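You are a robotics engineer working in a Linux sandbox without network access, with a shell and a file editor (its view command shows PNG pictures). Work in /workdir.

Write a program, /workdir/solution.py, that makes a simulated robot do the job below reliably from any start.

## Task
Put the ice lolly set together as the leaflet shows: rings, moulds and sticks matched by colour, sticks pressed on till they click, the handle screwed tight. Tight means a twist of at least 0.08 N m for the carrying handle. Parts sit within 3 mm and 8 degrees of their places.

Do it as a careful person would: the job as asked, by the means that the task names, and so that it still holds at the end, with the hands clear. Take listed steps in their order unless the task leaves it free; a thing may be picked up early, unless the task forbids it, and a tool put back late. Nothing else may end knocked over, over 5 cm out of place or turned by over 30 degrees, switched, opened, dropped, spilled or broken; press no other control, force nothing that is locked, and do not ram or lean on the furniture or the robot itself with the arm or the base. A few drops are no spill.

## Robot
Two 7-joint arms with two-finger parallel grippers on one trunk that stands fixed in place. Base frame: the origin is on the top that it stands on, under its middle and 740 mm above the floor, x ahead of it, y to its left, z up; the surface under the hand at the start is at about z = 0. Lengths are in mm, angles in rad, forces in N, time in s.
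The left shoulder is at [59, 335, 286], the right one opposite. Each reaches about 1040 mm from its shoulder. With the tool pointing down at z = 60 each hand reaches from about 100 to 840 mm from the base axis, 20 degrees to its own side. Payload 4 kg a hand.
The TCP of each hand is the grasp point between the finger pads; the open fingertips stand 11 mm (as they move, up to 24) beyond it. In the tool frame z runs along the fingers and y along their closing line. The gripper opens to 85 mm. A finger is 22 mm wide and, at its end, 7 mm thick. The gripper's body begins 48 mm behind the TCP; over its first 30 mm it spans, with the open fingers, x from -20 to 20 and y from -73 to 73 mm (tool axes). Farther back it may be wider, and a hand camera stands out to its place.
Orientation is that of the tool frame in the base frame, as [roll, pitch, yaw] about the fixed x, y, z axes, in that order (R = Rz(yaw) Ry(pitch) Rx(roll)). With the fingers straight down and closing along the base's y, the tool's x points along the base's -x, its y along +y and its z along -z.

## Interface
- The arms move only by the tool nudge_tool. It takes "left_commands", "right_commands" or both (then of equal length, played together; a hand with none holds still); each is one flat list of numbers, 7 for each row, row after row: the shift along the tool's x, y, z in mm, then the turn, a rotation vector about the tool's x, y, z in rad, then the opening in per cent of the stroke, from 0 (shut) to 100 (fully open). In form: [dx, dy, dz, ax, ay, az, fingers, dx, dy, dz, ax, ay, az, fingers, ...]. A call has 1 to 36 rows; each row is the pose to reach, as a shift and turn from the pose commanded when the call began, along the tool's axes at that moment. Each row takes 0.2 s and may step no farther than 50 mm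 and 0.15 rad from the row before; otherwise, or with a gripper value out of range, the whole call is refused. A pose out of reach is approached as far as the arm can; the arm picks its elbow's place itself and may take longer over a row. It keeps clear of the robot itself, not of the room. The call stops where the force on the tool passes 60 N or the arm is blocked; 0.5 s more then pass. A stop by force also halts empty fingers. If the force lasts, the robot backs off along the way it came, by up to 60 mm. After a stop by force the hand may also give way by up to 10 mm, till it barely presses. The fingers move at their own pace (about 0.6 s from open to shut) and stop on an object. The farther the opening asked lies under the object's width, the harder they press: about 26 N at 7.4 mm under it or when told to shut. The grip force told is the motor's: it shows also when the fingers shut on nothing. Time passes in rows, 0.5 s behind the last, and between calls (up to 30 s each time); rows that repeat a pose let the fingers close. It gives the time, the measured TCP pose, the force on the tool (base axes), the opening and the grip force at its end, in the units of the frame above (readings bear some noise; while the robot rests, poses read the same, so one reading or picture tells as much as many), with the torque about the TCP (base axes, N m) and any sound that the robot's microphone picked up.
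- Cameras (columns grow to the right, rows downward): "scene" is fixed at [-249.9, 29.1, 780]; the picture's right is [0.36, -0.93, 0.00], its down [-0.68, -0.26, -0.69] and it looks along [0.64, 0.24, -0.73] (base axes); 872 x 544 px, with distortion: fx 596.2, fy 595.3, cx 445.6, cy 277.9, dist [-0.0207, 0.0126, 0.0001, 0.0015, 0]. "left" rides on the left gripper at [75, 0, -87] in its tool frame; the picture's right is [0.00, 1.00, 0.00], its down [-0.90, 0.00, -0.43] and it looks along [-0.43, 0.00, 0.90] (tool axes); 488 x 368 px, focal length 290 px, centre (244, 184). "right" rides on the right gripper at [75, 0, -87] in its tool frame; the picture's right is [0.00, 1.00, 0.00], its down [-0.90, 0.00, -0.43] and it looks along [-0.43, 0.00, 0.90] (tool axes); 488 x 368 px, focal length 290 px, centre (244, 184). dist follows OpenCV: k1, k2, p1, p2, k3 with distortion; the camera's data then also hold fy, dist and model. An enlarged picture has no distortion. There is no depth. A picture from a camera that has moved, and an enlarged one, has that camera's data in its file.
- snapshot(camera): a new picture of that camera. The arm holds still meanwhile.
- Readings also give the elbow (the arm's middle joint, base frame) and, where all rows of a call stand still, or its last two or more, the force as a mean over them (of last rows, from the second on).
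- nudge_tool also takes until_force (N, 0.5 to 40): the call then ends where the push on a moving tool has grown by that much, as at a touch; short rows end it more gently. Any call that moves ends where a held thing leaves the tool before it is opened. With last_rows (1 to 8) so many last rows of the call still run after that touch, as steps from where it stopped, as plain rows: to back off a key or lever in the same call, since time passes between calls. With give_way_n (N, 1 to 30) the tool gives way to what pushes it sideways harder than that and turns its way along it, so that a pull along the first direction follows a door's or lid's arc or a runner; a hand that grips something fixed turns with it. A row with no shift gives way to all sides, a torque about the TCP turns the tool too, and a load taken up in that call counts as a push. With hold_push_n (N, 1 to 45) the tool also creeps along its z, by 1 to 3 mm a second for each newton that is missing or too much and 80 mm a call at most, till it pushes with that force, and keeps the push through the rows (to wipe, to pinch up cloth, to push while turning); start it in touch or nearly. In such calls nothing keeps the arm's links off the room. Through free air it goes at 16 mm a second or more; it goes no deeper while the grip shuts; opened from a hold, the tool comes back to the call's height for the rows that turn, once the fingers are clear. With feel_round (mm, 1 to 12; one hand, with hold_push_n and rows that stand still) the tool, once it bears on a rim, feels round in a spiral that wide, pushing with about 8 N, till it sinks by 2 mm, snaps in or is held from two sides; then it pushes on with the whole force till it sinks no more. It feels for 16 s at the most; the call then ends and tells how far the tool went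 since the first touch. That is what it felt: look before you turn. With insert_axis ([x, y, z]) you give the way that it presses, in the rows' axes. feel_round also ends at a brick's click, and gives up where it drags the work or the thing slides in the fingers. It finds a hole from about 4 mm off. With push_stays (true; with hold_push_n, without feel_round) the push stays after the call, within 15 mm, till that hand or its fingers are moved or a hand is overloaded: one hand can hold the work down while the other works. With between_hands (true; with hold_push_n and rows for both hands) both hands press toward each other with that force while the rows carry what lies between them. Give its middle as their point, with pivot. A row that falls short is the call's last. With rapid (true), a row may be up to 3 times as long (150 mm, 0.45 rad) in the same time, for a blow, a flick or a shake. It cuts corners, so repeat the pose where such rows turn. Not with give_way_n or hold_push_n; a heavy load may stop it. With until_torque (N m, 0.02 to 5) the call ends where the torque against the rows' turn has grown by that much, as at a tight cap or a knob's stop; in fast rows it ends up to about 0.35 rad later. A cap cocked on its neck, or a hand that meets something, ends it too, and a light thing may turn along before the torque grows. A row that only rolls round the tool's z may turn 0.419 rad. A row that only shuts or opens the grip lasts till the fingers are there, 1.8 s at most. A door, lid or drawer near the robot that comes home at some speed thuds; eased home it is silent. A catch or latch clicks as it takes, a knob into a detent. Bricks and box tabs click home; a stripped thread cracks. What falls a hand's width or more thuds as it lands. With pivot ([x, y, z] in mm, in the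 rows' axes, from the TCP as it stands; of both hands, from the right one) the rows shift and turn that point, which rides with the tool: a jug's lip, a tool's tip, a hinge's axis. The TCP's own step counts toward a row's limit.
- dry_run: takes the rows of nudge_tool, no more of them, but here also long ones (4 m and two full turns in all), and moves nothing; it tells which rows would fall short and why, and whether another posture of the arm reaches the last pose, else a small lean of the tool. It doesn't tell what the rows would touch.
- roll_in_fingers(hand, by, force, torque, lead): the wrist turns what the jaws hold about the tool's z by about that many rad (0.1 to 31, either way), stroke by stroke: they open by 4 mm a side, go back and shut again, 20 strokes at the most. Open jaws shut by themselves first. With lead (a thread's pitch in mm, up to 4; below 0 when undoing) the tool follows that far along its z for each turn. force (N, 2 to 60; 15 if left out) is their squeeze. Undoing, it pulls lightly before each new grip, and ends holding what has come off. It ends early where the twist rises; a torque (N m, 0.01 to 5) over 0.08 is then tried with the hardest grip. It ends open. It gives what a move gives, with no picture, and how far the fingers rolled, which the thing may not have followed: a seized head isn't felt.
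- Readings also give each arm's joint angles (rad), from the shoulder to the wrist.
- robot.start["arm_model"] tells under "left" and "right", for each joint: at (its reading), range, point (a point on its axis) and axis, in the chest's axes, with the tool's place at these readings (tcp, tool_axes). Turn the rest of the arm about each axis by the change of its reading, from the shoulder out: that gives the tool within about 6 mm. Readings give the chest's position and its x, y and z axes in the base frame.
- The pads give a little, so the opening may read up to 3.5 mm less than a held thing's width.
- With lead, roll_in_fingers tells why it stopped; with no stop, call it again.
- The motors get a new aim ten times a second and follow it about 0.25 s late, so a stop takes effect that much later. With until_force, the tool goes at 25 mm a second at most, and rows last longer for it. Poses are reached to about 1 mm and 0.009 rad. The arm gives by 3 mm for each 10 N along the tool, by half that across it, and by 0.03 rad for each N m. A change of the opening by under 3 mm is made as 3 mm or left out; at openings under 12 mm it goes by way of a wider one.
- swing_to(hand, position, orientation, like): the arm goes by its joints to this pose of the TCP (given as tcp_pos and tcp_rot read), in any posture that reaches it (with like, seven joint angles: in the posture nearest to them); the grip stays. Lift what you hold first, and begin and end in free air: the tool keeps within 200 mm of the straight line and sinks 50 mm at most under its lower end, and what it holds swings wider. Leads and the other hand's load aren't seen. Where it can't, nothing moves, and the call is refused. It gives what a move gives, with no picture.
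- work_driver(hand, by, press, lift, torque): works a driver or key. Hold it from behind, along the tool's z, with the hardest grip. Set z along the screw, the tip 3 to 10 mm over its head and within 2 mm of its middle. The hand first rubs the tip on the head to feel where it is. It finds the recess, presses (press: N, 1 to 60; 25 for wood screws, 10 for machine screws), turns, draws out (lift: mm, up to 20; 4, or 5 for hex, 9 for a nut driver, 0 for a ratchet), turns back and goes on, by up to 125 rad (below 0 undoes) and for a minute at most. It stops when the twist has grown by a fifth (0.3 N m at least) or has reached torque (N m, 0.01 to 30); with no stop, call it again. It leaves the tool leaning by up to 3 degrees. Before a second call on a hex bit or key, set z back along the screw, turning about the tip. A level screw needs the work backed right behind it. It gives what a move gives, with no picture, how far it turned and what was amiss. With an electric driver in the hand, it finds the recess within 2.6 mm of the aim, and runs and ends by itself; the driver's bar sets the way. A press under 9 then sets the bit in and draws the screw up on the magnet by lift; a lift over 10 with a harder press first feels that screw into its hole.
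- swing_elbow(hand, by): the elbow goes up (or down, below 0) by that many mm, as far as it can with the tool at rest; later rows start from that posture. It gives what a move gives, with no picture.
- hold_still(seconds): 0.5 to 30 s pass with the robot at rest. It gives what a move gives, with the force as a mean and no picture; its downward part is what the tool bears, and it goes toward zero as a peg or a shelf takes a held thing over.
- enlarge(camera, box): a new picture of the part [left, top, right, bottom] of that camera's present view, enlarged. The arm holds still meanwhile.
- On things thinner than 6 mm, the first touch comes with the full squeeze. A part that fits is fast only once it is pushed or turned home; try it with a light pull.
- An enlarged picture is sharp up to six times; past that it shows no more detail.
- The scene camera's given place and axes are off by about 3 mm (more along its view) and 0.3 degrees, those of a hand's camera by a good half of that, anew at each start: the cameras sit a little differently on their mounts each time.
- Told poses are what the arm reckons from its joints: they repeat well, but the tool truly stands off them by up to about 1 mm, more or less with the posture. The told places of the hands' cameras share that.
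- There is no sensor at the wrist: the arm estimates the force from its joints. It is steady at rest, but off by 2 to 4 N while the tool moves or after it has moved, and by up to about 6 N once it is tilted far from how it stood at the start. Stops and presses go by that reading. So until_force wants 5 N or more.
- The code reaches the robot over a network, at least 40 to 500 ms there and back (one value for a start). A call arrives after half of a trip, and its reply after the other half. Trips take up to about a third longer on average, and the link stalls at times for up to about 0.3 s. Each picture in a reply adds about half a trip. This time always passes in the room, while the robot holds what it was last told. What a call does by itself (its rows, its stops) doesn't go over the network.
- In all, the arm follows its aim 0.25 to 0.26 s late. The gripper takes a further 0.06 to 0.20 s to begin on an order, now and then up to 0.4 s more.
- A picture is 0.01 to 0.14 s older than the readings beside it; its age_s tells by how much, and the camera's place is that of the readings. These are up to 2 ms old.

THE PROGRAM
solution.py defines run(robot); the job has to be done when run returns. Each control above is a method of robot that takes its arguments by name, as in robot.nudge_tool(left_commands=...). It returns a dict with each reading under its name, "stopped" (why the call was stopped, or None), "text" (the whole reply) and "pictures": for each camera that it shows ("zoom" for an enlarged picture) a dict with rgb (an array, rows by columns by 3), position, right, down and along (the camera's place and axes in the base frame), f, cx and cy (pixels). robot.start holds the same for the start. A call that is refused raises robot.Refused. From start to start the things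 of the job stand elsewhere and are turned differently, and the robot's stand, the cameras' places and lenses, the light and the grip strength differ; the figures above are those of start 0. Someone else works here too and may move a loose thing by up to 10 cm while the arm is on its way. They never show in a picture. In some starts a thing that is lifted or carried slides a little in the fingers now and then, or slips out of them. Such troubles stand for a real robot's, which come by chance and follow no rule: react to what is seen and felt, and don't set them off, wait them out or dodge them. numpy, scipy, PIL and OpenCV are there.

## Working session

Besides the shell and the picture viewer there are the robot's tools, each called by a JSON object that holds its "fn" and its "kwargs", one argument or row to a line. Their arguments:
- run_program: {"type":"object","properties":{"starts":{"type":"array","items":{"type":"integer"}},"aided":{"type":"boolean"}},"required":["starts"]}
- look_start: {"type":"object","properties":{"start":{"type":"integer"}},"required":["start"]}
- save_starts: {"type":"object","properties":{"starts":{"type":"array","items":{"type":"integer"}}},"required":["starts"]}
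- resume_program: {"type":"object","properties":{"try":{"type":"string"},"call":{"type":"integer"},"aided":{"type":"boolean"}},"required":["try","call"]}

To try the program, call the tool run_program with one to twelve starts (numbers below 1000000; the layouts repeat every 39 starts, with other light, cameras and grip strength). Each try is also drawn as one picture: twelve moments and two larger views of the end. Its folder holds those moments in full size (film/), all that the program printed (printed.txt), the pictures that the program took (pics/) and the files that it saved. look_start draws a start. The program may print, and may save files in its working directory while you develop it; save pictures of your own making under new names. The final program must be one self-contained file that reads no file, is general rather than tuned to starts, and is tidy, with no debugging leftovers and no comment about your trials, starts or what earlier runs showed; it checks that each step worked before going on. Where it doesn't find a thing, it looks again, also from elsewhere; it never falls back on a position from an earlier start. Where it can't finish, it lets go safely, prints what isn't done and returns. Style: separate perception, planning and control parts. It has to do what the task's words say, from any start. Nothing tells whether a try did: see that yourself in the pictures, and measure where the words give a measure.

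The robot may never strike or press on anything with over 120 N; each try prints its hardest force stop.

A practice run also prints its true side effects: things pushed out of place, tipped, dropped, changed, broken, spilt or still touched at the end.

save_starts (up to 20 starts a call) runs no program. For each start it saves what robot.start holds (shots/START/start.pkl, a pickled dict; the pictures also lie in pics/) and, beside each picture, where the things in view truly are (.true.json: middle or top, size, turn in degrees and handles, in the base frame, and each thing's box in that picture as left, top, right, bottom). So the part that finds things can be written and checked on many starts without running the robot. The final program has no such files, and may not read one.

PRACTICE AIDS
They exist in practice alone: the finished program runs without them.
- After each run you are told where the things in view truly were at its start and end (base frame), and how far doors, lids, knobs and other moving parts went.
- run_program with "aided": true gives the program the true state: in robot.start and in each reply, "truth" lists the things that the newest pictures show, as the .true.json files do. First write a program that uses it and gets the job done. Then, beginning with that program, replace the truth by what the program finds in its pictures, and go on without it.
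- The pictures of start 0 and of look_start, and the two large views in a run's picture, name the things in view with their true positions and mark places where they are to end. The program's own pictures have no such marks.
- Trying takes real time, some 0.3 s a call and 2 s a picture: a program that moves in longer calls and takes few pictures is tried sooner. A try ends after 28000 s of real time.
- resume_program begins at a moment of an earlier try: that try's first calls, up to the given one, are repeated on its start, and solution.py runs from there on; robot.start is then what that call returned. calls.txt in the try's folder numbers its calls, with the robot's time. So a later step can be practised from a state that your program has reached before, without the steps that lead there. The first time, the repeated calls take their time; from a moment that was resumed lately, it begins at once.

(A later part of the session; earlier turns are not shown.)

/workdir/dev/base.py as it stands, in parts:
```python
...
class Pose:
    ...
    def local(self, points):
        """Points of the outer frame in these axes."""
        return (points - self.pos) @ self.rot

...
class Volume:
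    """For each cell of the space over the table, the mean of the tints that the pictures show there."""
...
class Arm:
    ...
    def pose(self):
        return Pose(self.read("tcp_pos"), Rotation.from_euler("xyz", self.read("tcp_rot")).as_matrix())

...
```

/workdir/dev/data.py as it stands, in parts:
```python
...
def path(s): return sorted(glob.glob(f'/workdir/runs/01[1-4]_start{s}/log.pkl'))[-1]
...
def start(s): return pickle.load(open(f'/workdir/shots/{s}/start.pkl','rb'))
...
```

```bash
cd /workdir && cat src/40_kin.py src/60_arm.py dev/build.py dev/data.py dev/t6.py dev/survey_exp.py
```

```text
# ======================================================================================
# Planning: kinematics
# ======================================================================================

class Kinematics:
    """One arm as the robot describes it; joint vectors may be stacked along a first axis."""

    SWIVELS = np.radians([0, 20, -20, 40, -40, 60, -60])

    def __init__(self, model, chest):
        self.reference = np.array(model["at"])
        self.limits = np.array(model["range"])
        self.points = chest.apply(np.array(model["point"]))
        self.axes = unit(np.array(model["axis"]) @ chest.rot.T)
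        axes = Rotation.from_matrix(np.array(model["tool_axes"]).T).as_matrix()
        self.tool = chest @ Pose(np.array(model["tcp"]), axes)
        tool, points, axes = self.chain(np.zeros((1, 7)))
        self.signs = np.sign(axes[0].sum(-1))
        self.upright_tool = tool.rot[0]
        self.shoulder = np.array([*points[0, 0, :2], points[0, 1, 2]])
        self.upper, self.fore, self.wrist = np.diff([*points[0, 1::2, 2], tool.pos[0, 2]])

    def chain(self, q):
        """The tool's poses, and a point and the direction of each joint's axis."""
        rot, shift = np.broadcast_to(np.eye(3), (len(q), 3, 3)), np.zeros((len(q), 3))
        points, axes = [], []
        for point, axis, angle in zip(self.points, self.axes, (q - self.reference).T):
            points.append(rot @ point + shift)
            axes.append(rot @ axis)
            rot = rot @ turn(axis, angle)
            shift = points[-1] - rot @ point
        return Pose(shift, rot) @ self.tool, np.stack(points, 1), np.stack(axes, 1)

    def forward(self, q):
        return self.chain(np.atleast_2d(q))[0][0]

    def room(self, q):
        """How far the tightest joint is from its stop; a straight elbow counts as a stop too."""
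        room = np.minimum(q - self.limits[:, 0], self.limits[:, 1] - q)
        room[..., 3] = np.minimum(room[..., 3] + 0.08, (q[..., 3] - 0.25) * 0.8)
        return room.min(-1)

    def postures(self, tool):
        """Nearly exact joint solutions (N, M, 7) for tool poses (N), and which of them exist (N, M)."""
        reach = tool.pos - self.wrist * tool.rot[..., 2] - self.shoulder
        span = norm(reach)[:, None]
        bend = (span ** 2 - self.upper ** 2 - self.fore ** 2) / (2 * self.upper * self.fore)
        along = unit(reach)[:, None]
        above = unit(UP - along * along[..., 2:])
        out = np.cos(self.SWIVELS)[:, None] * above + np.sin(self.SWIVELS)[:, None] * np.cross(along, above)
        lean = np.clip((span ** 2 + self.upper ** 2 - self.fore ** 2) / (2 * span * self.upper), -1, 1)[..., None]
        upper = lean * along + np.sqrt(1 - lean ** 2) * out
        a1, a2 = np.arctan2(upper[..., 1], upper[..., 0]), np.arccos(np.clip(upper[..., 2], -1, 1))
        rot = turn(UP, a1) @ turn(Y, a2)
        fore = np.einsum("nmji,nmj->nmi", rot, reach[:, None] - self.upper * upper)
        a3 = np.arctan2(fore[..., 1], fore[..., 0])
        a4 = np.broadcast_to(np.arccos(np.clip(bend, -1, 1)), a3.shape)
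        rest = np.swapaxes(rot @ turn(UP, a3) @ turn(Y, a4), -1, -2) @ (tool.rot @ self.upright_tool.T)[:, None]
        a5, a6 = np.arctan2(rest[..., 1, 2], rest[..., 0, 2]), np.arccos(np.clip(rest[..., 2, 2], -1, 1))
        a7 = np.arctan2(rest[..., 2, 1], -rest[..., 2, 0])
        q = np.concatenate([np.stack([*shoulder, a4, *wrist], -1)
                            for shoulder in ((a1, a2, a3), (a1 + np.pi, -a2, a3 + np.pi))
                            for wrist in ((a5, a6, a7), (a5 + np.pi, -a6, a7 + np.pi))], 1)
        q = wrap(q * self.signs)
        return q, (np.abs(bend) < 1) & (self.room(q) > 0)

    def solve(self, tool, q, rounds=8):
        """Joints for a tool pose by least motion from q, or None where they don't get there."""
        q = np.array(q, float)
        for _ in range(rounds):
            now, points, axes = self.chain(q[None])
            error = np.concatenate([(tool.pos - now.pos[0]) / 300, to_rotvec(tool.rot @ now.rot[0].T)])
            if norm(error) < 1e-3:
                return q
            jacobian = np.hstack([np.cross(axes[0], now.pos - points[0]) / 300, axes[0]]).T
            step = jacobian.T @ np.linalg.solve(jacobian @ jacobian.T + 1e-4 * np.eye(6), error)
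            q += step * min(1, 0.4 / np.abs(step).max())
        return None

    def follow(self, q, tools, room=0.04):
        """Joints along straight moves from q through these tool poses, or None where a stop is met."""
        track, last = [], self.forward(q)
        for tool in tools:
            spin = to_rotvec(tool.rot @ last.rot.T)
            steps = int(max(norm(tool.pos - last.pos) / 30, norm(spin) / 0.2)) + 1
            for t in np.arange(1, steps + 1) / steps:
                q = self.solve(Pose(last.pos + t * (tool.pos - last.pos), from_rotvec(t * spin) @ last.rot), q)
                if q is None or self.room(q) < room:
                    return None
                track.append(q)
            last = tool
        return np.array(track)

    def column(self):
        return Cylinder(self.shoulder * (1, 1, 0), self.shoulder + 50 * UP, 54)

    def link_balls(self, points):
        """Spheres that fill the upper arm (the first five) and the forearm, from the joints' points."""
        t = np.linspace(0.2, 1, 5)[:, None]
        shoulder, elbow, wrist = (points[..., i, None, :] for i in (1, 3, 5))
        centres = np.concatenate([shoulder + t * (elbow - shoulder), elbow + (t - 0.1) * (wrist - elbow)], -2)
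        return centres, np.array([62.0] * 5 + [58, 54, 50, 50, 50])


# ======================================================================================
# Control: the arms
# ======================================================================================

class Arm:
    """One arm's controls and newest readings. It keeps count of the pose last commanded."""

    def __init__(self, rig, hand):
        self.rig, self.hand = rig, hand
        self.kinematics = Kinematics(rig.robot.start["arm_model"][hand], rig.chest)
        self.commanded = self.pose
        self.opening = min(self.width, STROKE)
        self.held = None          # the part in the fingers, in the tool frame

    def read(self, name):
        return np.array(self.rig.readings[f"{self.hand}_{name}"], float)

    @property
    def pose(self):
        return Pose(self.read("tcp_pos"), Rotation.from_euler("xyz", self.read("tcp_rot")).as_matrix())

    @property
    def joints(self):
        return self.read("joint angles")

    @property
    def width(self):
        return float(self.read("grip_width"))

    def rows_to(self, goal, step, spin_step=0.14):
        """Rows (shift and turn) for a straight move from the commanded pose."""
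        change = self.commanded.inverse() @ goal
        spin = to_rotvec(change.rot)
        count = int(max(norm(change.pos) / step, norm(spin) / spin_step)) + 1
        return np.arange(1, count + 1)[:, None] / count * np.concatenate([change.pos, spin])

    def commands(self, rows):
        fingers = np.full((len(rows), 1), 100 * self.opening / STROKE)
        return {f"{self.hand}_commands": np.hstack([rows, fingers]).round(5).ravel().tolist()}

    def play(self, rows, **options):
        """Runs rows in one call; returns why the call stopped early, or None."""
        start = self.commanded
        stopped = self.rig.call("nudge_tool", **self.commands(rows), **options)["stopped"]
        self.commanded = start @ Pose(rows[-1, :3], from_rotvec(rows[-1, 3:]))
        way = unit(self.commanded.pos - start.pos)
        if stopped and "on the row's line" in stopped:
            rot = self.pose.rot if norm(rows[-1, 3:]) > 0.01 else start.rot
            self.commanded = Pose(start.pos + way * (way @ (self.pose.pos - start.pos)), rot)
        elif stopped or "hold_push_n" in options:
            self.commanded = self.pose
        return stopped

    def glide(self, goal, step=40.0, **options):
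        """Straight to a pose, step mm in each fifth of a second; returns why it stopped early, or None."""
        while True:
            rows = self.rows_to(goal, step)
            stopped = self.play(rows[:36], **options)
            if stopped or len(rows) <= 36:
                return stopped

    def can_glide(self, goal):
        reply = self.rig.robot.dry_run(**self.commands(self.rows_to(goal, 40.0)[:36]))
        return "fall short" not in reply["text"]

    def roll(self, by, **options):
        """Turns the tool about its own z."""
        count = int(abs(by) / options.pop("step", 0.4)) + 1
        return self.play(np.outer(np.arange(1, count + 1) / count, [0, 0, 0, 0, 0, by]), **options)

    def swing(self, goal, joints):
        """By the joints to a pose, in the posture given; returns why it stopped early, or None."""
        orientation = Rotation.from_matrix(goal.rot).as_euler("xyz")
        try:
            stopped = self.rig.call("swing_to", hand=self.hand, position=goal.pos.tolist(),
                                    orientation=orientation.tolist(), like=joints.tolist())["stopped"]
        except self.rig.robot.Refused as refusal:
            return f"refused: {refusal}"
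        self.commanded = self.pose if stopped else goal
        return stopped

    def set_fingers(self, width):
        self.opening = float(np.clip(width, 0, STROKE))
        self.play(np.zeros((1, 6)))


class Rig:
    """The robot as a whole: its two arms and the newest readings."""

    def __init__(self, robot):
        self.robot, self.readings, self.sounds = robot, dict(robot.start), []
        self.chest = Pose(np.array(robot.start["chest position"]), np.array(robot.start["chest axes"]).T)
        self.arms = {hand: Arm(self, hand) for hand in HANDS}

    def call(self, control, **arguments):
        reply = getattr(self.robot, control)(**arguments)
        self.readings.update(reply)
        if reply.get("heard"):
            self.sounds.append(str(reply["heard"]))
        return reply

    def other(self, arm):
        return self.arms["right" if arm.hand == "left" else "left"]
import glob,sys
src=''.join(open(f).read() for f in sorted(glob.glob('/workdir/src/*.py')))
open('/workdir/dev/base.py','w').write(src)
if len(sys.argv)>1:
    open('/workdir/solution.py','w').write(src+''.join('\n'+open(f).read() for f in sys.argv[1:] if f!='-'))
import pickle, glob, json, numpy as np
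def path(s): return sorted(glob.glob(f'/workdir/runs/01[1-4]_start{s}/log.pkl'))[-1]
def log(s): return pickle.load(open(path(s),'rb'))
def start(s): return pickle.load(open(f'/workdir/shots/{s}/start.pkl','rb'))
def truth(s):
    out={}
    for e in log(s):
        for t in e['truth'] or []:
            out[(t['name'],tuple(t['centre']))]=t
    for c in ['scene','left','right']:
        for t in json.load(open(f'/workdir/shots/{s}/pics/000_{c}.true.json'))['things']:
            out.setdefault((t['name'],tuple(t['centre'])),t)
    res=[]
    for k,t in sorted(out.items()):
        if not any(r['name']==t['name'] and np.linalg.norm(np.subtract(r['centre'],t['centre']))<4 for r in res): res.append(t)
    return res
def views(s,B):
    from scipy.spatial.transform import Rotation
    eyes={h:B.Eye() for h in B.HANDS}; out=[]
    for e in log(s)[:15]:
        h=e['hand']; r=e['readings']
        out.append(B.View(e['pic'],eyes[h],B.Pose(np.array(r[h+'_tcp_pos']),Rotation.from_euler('xyz',r[h+'_tcp_rot']).as_matrix()),r[h+'_grip_width']))
    for e in eyes.values(): e.balance([v for v in out if v.eye is e])
    return out,eyes
import sys,time,pickle; sys.path.insert(0,'dev')
import data,cv2,numpy as np, base as B
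from base import *
cv2.setNumThreads(1)
N={'stand':'lolly stand','leaflet':'lolly leaflet','stick board':'stick board','mould board':'mould board','mould':'lolly mould','stick':'lolly stick','handle':'carrying handle'}
robot=[TABLE,*MAST]+[Turned(axial_pose((59,y,0)),COLUMN,None) for y in (335,-335)]
for s in map(int,sys.argv[1:]):
    views,eyes=data.views(s,B); TT=data.truth(s); T={t['name']:t for t in TT}
    t0=time.time(); fx=find_fixtures(views,list(eyes.values())); t1=time.time()
    parts,cands=find_parts(views,list(fx.values()),robot); t2=time.time()
    th=fit([*fx.values(),*parts],views,robot[1:],reaches=(3,2),eyes=list(eyes.values())); t3=time.time()
    pickle.dump((th,[e.mount for e in eyes.values()]),open(f'v/world{s}.pkl','wb'))
    line=' '.join(f"{np.hypot(*(x.pose.pos[:2]-T[N[x.kind]]['centre'][:2])):.0f}" for x in th[:len(fx)])
    def err(p): return min(norm(p.middle-t['centre']) for t in TT if t['name']==N[p.kind])
    ps=th[len(fx):]; e=np.array([err(p) for p in ps])
    bad=[f'{p.name}{p.middle.round()} e{x:.0f} s{p.support:.2f}' for p,x in zip(ps,e) if x>5]
    miss=[(t['name'],t['centre'],t['tilt']) for t in TT if t['name'] in('lolly mould','lolly stick','carrying handle') and min(norm(p.middle-t['centre']) for p in ps)>5]
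    print(s,f'{t3-t0:.0f}s',line,f'| {len(ps)}/{len(cands)} e{np.median(e):.1f} min{min(p.support for p in ps):.2f} false{max([p.support for p in cands if err(p)>8],default=0):.2f}',*bad,*miss,flush=True)

import pickle
S={'left':[(300,480,-30),(380,620,-70),(570,560,-130),(420,440,-140),(340,270,-175),(590,330,160),(520,330,80),(330,330,60)],
   'right':[(270,130,-10),(240,-60,10),(260,-150,-60),(380,-90,-130),(340,60,-180),(390,-60,110),(230,60,110)]}
def run(robot):
    rig=Rig(robot); log=[]
    L,R=rig.arms['left'],rig.arms['right']
    def snap(h,tag):
        z=robot.snapshot(camera=h)
        log.append(dict(tag=tag,hand=h,pic=z['pictures'][h],truth=z.get('truth'),readings={k:v for k,v in rig.readings.items() if k not in('pictures','truth','arm_model')}))
    def go(a,x,y,d,z=380.):
        k=a.kinematics
        T=Pose(np.array([x,y,z]),pointing_down(np.radians(d+180)))
        Q,ok=k.postures(T[None]); c=np.abs(Q[0]-a.joints).max(-1)+np.abs(np.tile(k.SWIVELS,4))*3+1e3*~ok[0]
        s=a.swing(T,k.solve(T,Q[0,c.argmin()],20))
        if s: print(s)
    try:
        for a in (L,R): a.glide(Pose(np.array([*a.pose.pos[:2],390.]),a.pose.rot))
        go(R,200,-180,0,450.)
        for v in S['left']: go(L,*v); snap('left','survey')
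        go(L,230,500,100,450.)
        for v in S['right']: go(R,*v); snap('right','survey')
        snap('scene','scene')
    finally: pickle.dump(log,open('log.pkl','wb'))
```

```bash
cd /workdir && export OMP_NUM_THREADS=1 OPENBLAS_NUM_THREADS=1 && sed -i 's/return Cylinder(self.shoulder \* (1, 1, 0), self.shoulder + 50 \* UP, 54)/return Turned(axial_pose(self.shoulder * (1, 1, 0)), COLUMN, None)/' src/40_kin.py && python3 dev/build.py && cp dev/base.py /tmp/base_snapshot.py && (nohup python3 dev/t6.py $(seq 0 2 38) > v/t6_a.txt 2>&1 &) ; cd /workdir && export OMP_NUM_THREADS=1 OPENBLAS_NUM_THREADS=1 && (nohup python3 dev/t6.py $(seq 1 2 37) > v/t6_b.txt 2>&1 &) ; sleep 2; ls runs | tail -50 | tr '\n' ' '; ls v | head -80 | tr '\n' ' '
```

```text
002_start1 004_start5 005_start5 006_start7 007_start5 008_start37 009_start37 010_start8 011_start0 011_start1 011_start10 011_start11 011_start2 011_start3 011_start4 011_start5 011_start6 011_start7 011_start8 011_start9 012_start12 012_start13 012_start14 012_start15 012_start16 012_start17 012_start18 012_start19 012_start20 012_start21 012_start22 012_start23 013_start24 013_start25 013_start26 013_start27 013_start28 013_start29 013_start30 013_start31 013_start32 013_start33 013_start34 013_start35 014_start36 014_start37 014_start38 a.png a.txt b.png b.txt c.png m.png mont0.png mont1.png mont2.png mont3.png mont4.png t6_a.txt t6_b.txt world0.pkl world1.pkl world10.pkl world11.pkl world12.pkl world13.pkl world14.pkl world15.pkl world16.pkl world17.pkl world18.pkl world19.pkl world2.pkl world20.pkl world21.pkl world22.pkl world23.pkl world24.pkl world25.pkl world26.pkl world27.pkl world28.pkl world29.pkl world3.pkl world30.pkl world31.pkl world32.pkl world33.pkl world34.pkl world35.pkl world36.pkl world37.pkl world38.pkl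 world4.pkl world5.pkl world6.pkl world7.pkl world8.pkl world9.pkl 
```

View /workdir/start0/pics/000_scene.png

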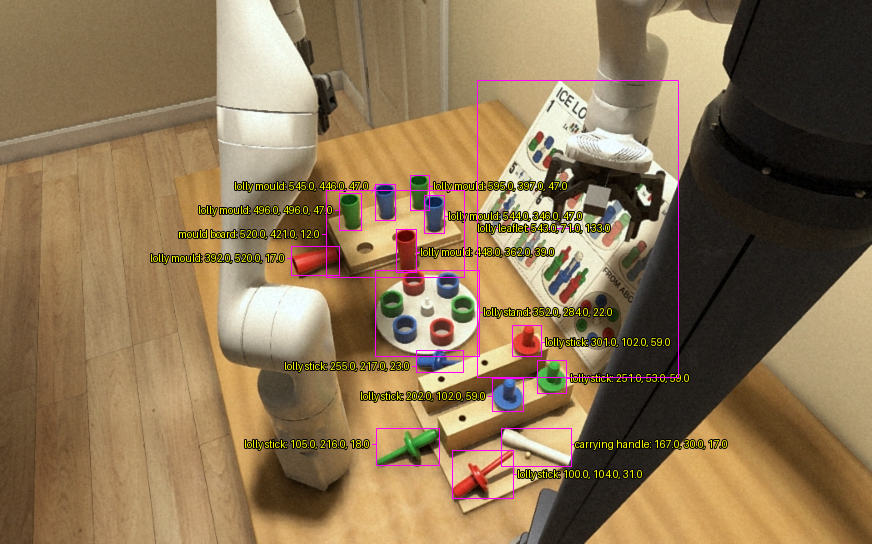

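View /workdir/v/mont0.png

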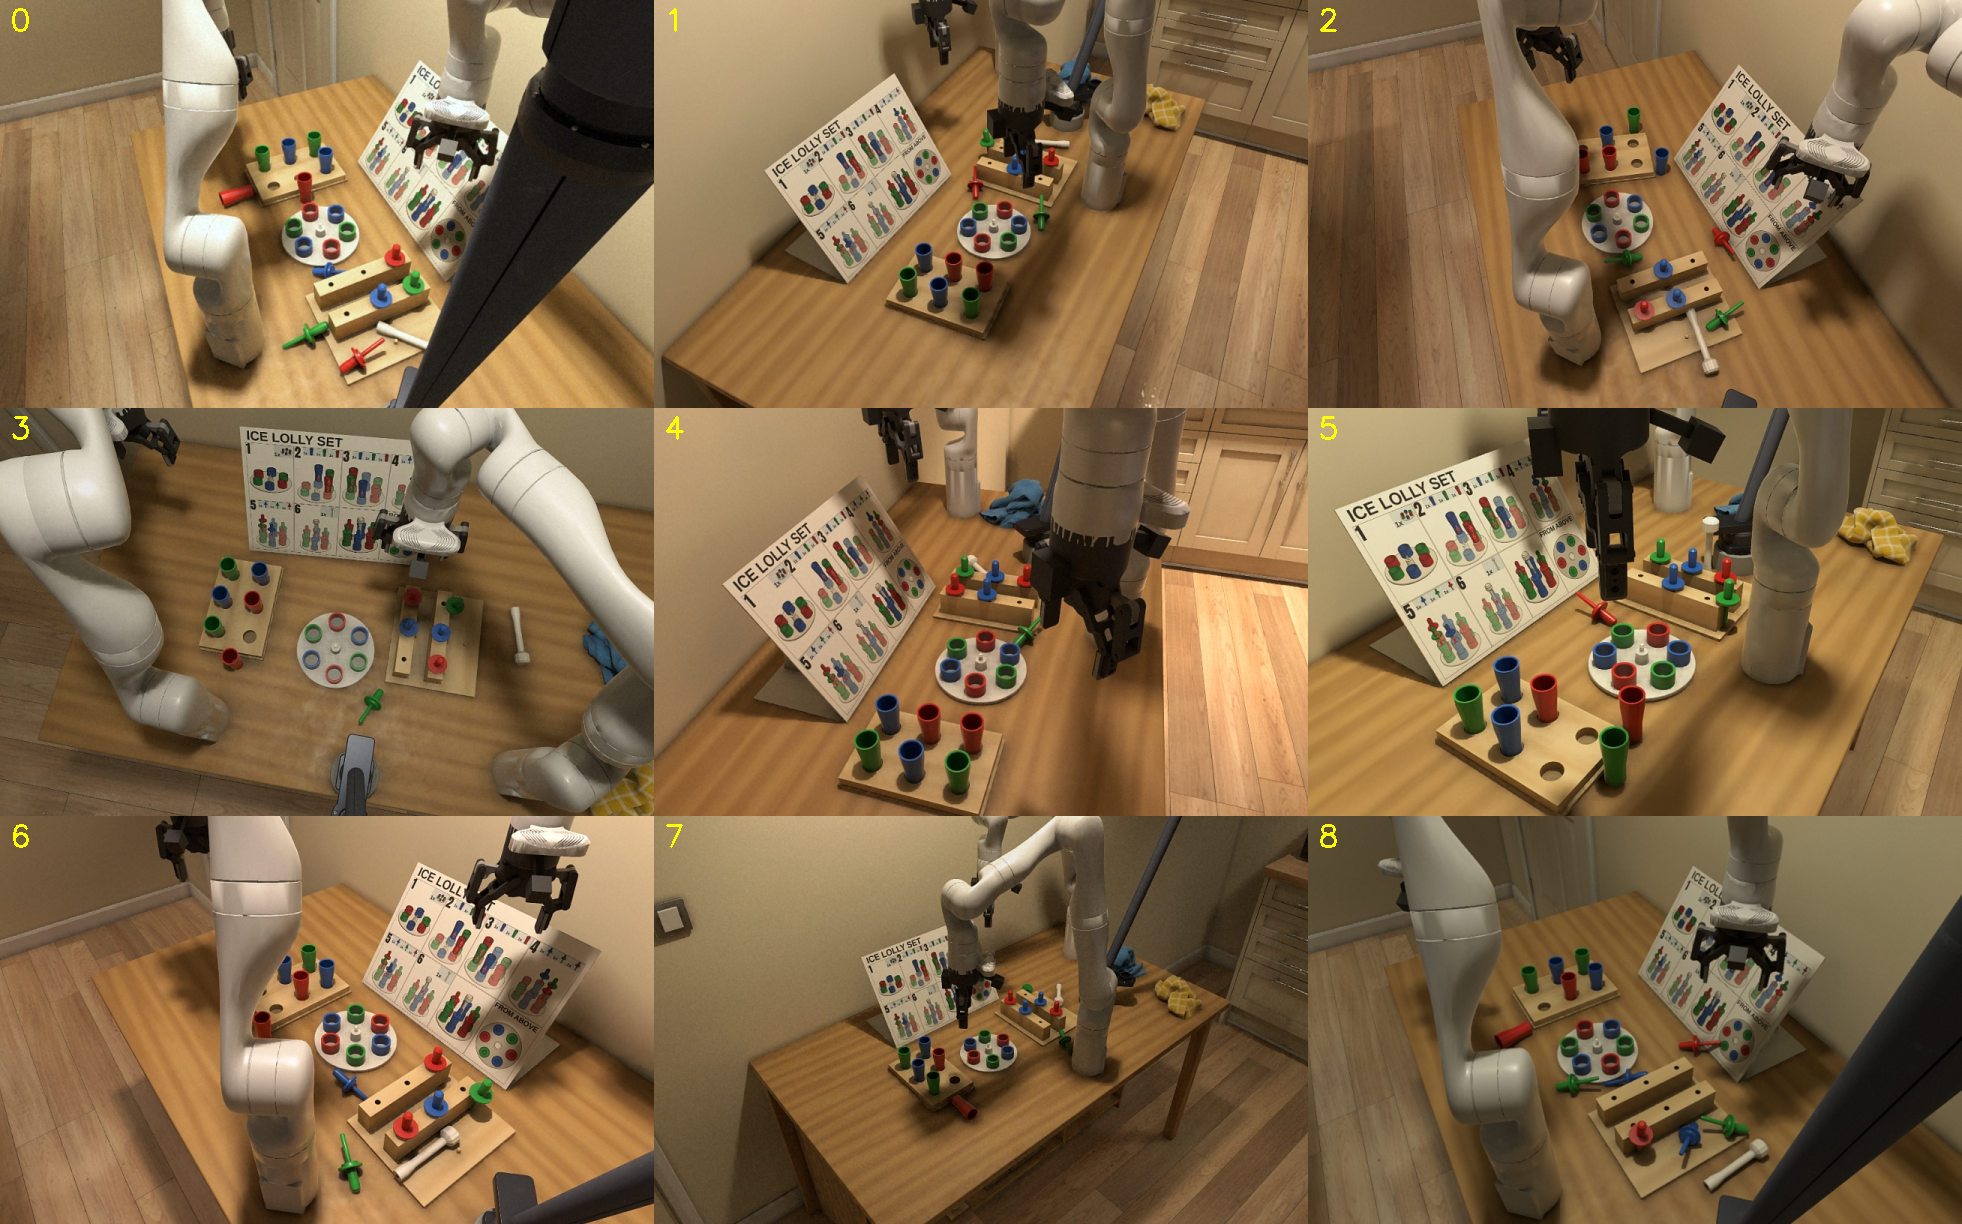

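```bash
cd /workdir && cat dev/explib.py | head -80; cat runs/009_start37/calls.txt | head -30; python3 - <<'E'
import pickle
s=pickle.load(open('shots/0/start.pkl','rb'))
print([k for k in s]); print(s['arm_model']['left']['range'])
E
```

```text
import numpy as np, pickle, time, os
from scipy.spatial.transform import Rotation as Ro
def proj(c,P):
    d=np.asarray(P,float)-c['position']; z=d@c['along']
    return np.array([c['cx']+c['f']*(d@c['right'])/z, c['cy']+c['f']*(d@c['down'])/z])
def down(yaw,tilt=0.):
    # tool x points along yaw; tilt>0 lifts the camera side
    x=np.array([np.cos(yaw),np.sin(yaw),0]); z=np.array([0,0,-1.]); y=np.cross(z,x)
    return np.c_[x,y,z]@Ro.from_rotvec([0,tilt,0]).as_matrix()
class X:
    def __init__(s,robot):
        s.r=robot; s.s=robot.start; s.op={h:s.s[h+'_grip_width']/.85 for h in('left','right')}; s.log=[]
        for h in s.op: s.op[h]=min(100,s.op[h]) if s.s[h+'_grasp_force']<5 else 0
    def pose(s,h): return np.array(s.s[h+'_tcp_pos']),Ro.from_euler('xyz',s.s[h+'_tcp_rot']).as_matrix()
    def rep(s,h,tag):
        r=s.s
        extra=[l for l in r['text'].split('\n') if not l.startswith(('left','right','chest','t:'))]
        print(tag,r['t'],r[h+'_tcp_pos'],r[h+'_tcp_rot'],'F',r[h+'_contact_force'],'M',r[h+'_moment'],'w',r[h+'_grip_width'],r[h+'_grasp_force'],[e[:230] for e in extra])
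    def swing(s,h,p,R,like=None):
        kw={} if like is None else dict(like=list(map(float,like)))
        s.s=s.r.swing_to(hand=h,position=list(map(float,p)),orientation=list(map(float,Ro.from_matrix(R).as_euler('xyz'))),**kw)
        s.rep(h,'swing')
    def move(s,h,p,R=None,op=None,step=40,**kw):
        p0,R0=s.pose(h)
        if R is None: R=R0
        if op is not None: s.op[h]=op
        d=R0.T@(np.array(p,float)-p0); w=Ro.from_matrix(R0.T@R).as_rotvec()
        n=int(max(1,np.ceil(np.linalg.norm(d)/step),np.ceil(np.linalg.norm(w)/.14)))
        rows=[]
        for i in range(1,n+1): rows+=list(map(float,d*i/n))+list(map(float,w*i/n))+[s.op[h]]
        s.s=s.r.nudge_tool(**{h+'_commands':rows},**kw); s.rep(h,'move')
    def by(s,h,d,**kw): s.move(h,s.pose(h)[0]+d,**kw)
    def still(s,h,n,**kw):
        s.s=s.r.nudge_tool(**{h+'_commands':[0,0,0,0,0,0,s.op[h]]*n},**kw); s.rep(h,'still')
    def grip(s,h,op):
        s.op[h]=op; s.s=s.r.nudge_tool(**{h+'_commands':[0,0,0,0,0,0,op]}); s.rep(h,'grip')
    def zoom(s,P,half=73,tag=''):
        cam=s.r.start['pictures']['scene'] if 'scene' in s.r.start['pictures'] else s.cam
        u=proj(cam,P); hh=half*544/872
        z=s.r.enlarge(camera='scene',box=[int(u[0]-half),int(u[1]-hh),int(u[0]+half),int(u[1]+hh)])
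        s.log.append((tag,s.s,z['pictures']['zoom'],z.get('truth'))); return z
    def snap(s,c,tag=''):
        z=s.r.snapshot(camera=c); s.log.append((tag,s.s,z['pictures'][c],z.get('truth'))); return z
    def save(s): pickle.dump(s.log,open('log.pkl','wb'))
1 2.4 s swing_to
2 5.6 s swing_to
3 6.8 s nudge_tool
4 8.1 s nudge_tool
5 9.9 s nudge_tool
6 11.4 s nudge_tool
7 13.7 s swing_to
8 15.0 s nudge_tool
9 15.8 s nudge_tool
10 17.8 s nudge_tool
11 18.0 s enlarge
12 18.9 s nudge_tool
13 19.8 s nudge_tool
14 21.6 s nudge_tool
15 21.8 s enlarge
16 22.8 s nudge_tool
17 23.7 s nudge_tool
18 26.2 s nudge_tool
19 26.3 s enlarge
20 27.7 s nudge_tool
21 27.9 s enlarge
22 30.7 s nudge_tool
23 30.9 s enlarge
24 80.5 s roll_in_fingers
25 80.7 s enlarge
26 131.9 s roll_in_fingers
27 132.1 s enlarge
28 156.8 s roll_in_fingers
29 156.9 s enlarge
30 169.8 s roll_in_fingers
['stopped', 'text', 't', 'left_tcp_pos', 'left_tcp_rot', 'left_contact_force', 'left_moment', 'left_grip_width', 'left_grasp_force', 'left_joint angles', 'left_elbow', 'right_tcp_pos', 'right_tcp_rot', 'right_contact_force', 'right_moment', 'right_grip_width', 'right_grasp_force', 'right_joint angles', 'right_elbow', 'chest position', 'chest axes', 'pictures', 'arm_model']
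[[-3.05433, 3.05433], [-2.19911, 2.19911], [-3.05433, 3.05433], [0.03491, 2.53073], [-3.05433, 3.05433], [-2.04204, 2.04204], [-3.05433, 3.05433]]
```

```bash
cd /workdir && sleep 240; cat v/t6_a.txt v/t6_b.txt | sort -n; export OMP_NUM_THREADS=1 OPENBLAS_NUM_THREADS=1; python3 - <<'E'
import sys,pickle; sys.path.insert(0,'dev')
from base import *
o=[]
for s in range(39):
    th,_=pickle.load(open(f'v/world{s}.pkl','rb'))
    l=th[1]; yaw=np.degrees(np.arctan2(l.pose.rot[1,0],l.pose.rot[0,0]))
    st=l.pose.local(th[0].pose.pos)
    o.append(f'{s}:{yaw:.0f},({st[0]:.0f},{st[1]:.0f})')
print(' '.join(o))
E
```

```text
0 30s 0 2 1 1 | 13/21 e1.1 min0.84 false0.55
1 28s 1 1 1 1 | 13/20 e0.9 min0.86 false0.73
2 32s 0 2 1 0 | 13/22 e0.7 min0.85 false0.51
3 28s 2 2 2 2 | 13/19 e1.6 min0.84 false0.74
4 31s 1 1 1 1 | 13/17 e1.7 min0.83 false0.19
5 35s 2 2 1 2 | 13/35 e2.4 min0.56 false0.61
6 31s 1 2 1 1 | 13/24 e2.1 min0.78 false0.77
7 31s 2 3 1 3 | 13/19 e2.7 min0.86 false0.54
8 41s 1 1 1 1 | 13/22 e1.2 min0.81 false0.65
9 34s 1 1 2 1 | 13/20 e1.0 min0.78 false0.47
10 41s 0 1 1 1 | 13/20 e1.9 min0.86 false0.67
11 38s 1 1 1 1 | 13/20 e1.9 min0.81 false0.60
12 44s 1 2 1 0 | 13/22 e1.0 min0.82 false0.69
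13 38s 1 3 1 1 | 13/22 e2.2 min0.68 false0.53
14 36s 1 1 1 1 | 13/18 e2.1 min0.79 false0.45
15 39s 1 1 1 1 | 13/21 e1.4 min0.85 false0.50
16 40s 1 1 1 1 | 13/19 e1.1 min0.83 false0.50
17 42s 1 3 2 1 | 13/21 e1.9 min0.83 false0.49
18 33s 1 2 1 1 | 13/21 e1.4 min0.83 false0.58
19 34s 2 2 2 2 | 13/19 e1.9 min0.77 false0.46
20 37s 1 1 1 1 | 13/19 e1.8 min0.71 false0.58
21 38s 1 4 1 1 | 13/23 e1.8 min0.85 false0.56
22 42s 1 2 1 1 | 13/21 e1.1 min0.83 false0.49
23 47s 1 3 1 0 | 13/20 e2.0 min0.78 false0.49
24 45s 1 2 2 1 | 13/21 e1.8 min0.81 false0.52
25 47s 1 3 1 2 | 13/20 e1.8 min0.84 false0.67
26 41s 1 1 2 0 | 13/20 e1.0 min0.85 false0.62
27 36s 1 1 1 1 | 13/17 e1.2 min0.87 false0.39
28 39s 1 2 2 1 | 13/22 e1.4 min0.84 false0.48
29 37s 0 3 1 0 | 13/18 e1.1 min0.88 false0.51
0:-136,(-10,-286) 1:-139,(87,-297) 2:-131,(-83,-315) 3:-85,(20,-322) 4:-137,(-19,-280) 5:-136,(12,-324) 6:-133,(-73,-235) 7:-136,(-4,-296) 8:-137,(-7,-309) 9:-137,(82,-317) 10:-135,(1,-312) 11:-138,(95,-291) 12:-129,(20,-317) 13:-137,(107,-305) 14:-131,(9,-339) 15:-142,(9,-258) 16:-135,(-18,-363) 17:-134,(6,-361) 18:-85,(-75,-285) 19:-139,(42,-257) 20:-127,(77,-261) 21:-135,(-0,-398) 22:-135,(-15,-396) 23:-129,(44,-357) 24:-135,(16,-326) 25:-129,(-32,-311) 26:-135,(-4,-284) 27:-90,(-8,-313) 28:-135,(-6,-343) 29:-85,(34,-327) 30:-136,(-24,-311) 31:-137,(46,-367) 32:-140,(-9,-314) 33:-135,(1,-310) 34:-136,(-86,-325) 35:-135,(-81,-315) 36:-135,(-87,-254) 37:-131,(-25,-262) 38:-136,(28,-357)
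```

```bash
cd /workdir && sleep 120; cat v/t6_a.txt v/t6_b.txt | sort -n | tail -9; export OMP_NUM_THREADS=1 OPENBLAS_NUM_THREADS=1; cat > dev/t10.py <<'E'
import sys,pickle; sys.path.insert(0,'dev')
import data,base as B
from base import *
ims=[]
for s in (0,3,7,15,20,29):
    views,eyes=data.views(s,B); th,m=pickle.load(open(f'v/world{s}.pkl','rb'))
    v=Volume(views,th[:4])
    L=v.values[0]
    im=np.dstack([L[...,3]*200+L[...,0]*255,L[...,3]*200+L[...,1]*255,L[...,3]*200+L[...,2]*255])+40
    ims.append(cv2.resize(np.clip(im,0,255).astype(np.uint8)[::-1],None,fx=1.5,fy=1.5))
cv2.imwrite('v/a.png',np.hstack(ims))
E
python3 dev/t10.py
```

```text
27 36s 1 1 1 1 | 13/17 e1.2 min0.87 false0.39
28 39s 1 2 2 1 | 13/22 e1.4 min0.84 false0.48
29 37s 0 3 1 0 | 13/18 e1.1 min0.88 false0.51
30 47s 1 0 0 0 | 13/21 e1.1 min0.87 false0.51
31 45s 1 2 1 1 | 13/32 e1.7 min0.62 false0.56
32 40s 1 1 1 2 | 13/19 e2.1 min0.83 false0.53
33 41s 1 1 1 1 | 13/21 e1.6 min0.87 false0.53
34 43s 2 1 2 1 | 13/20 e1.7 min0.84 false0.46
35 48s 0 2 2 1 | 13/25 e2.0 min0.74 false0.65
```

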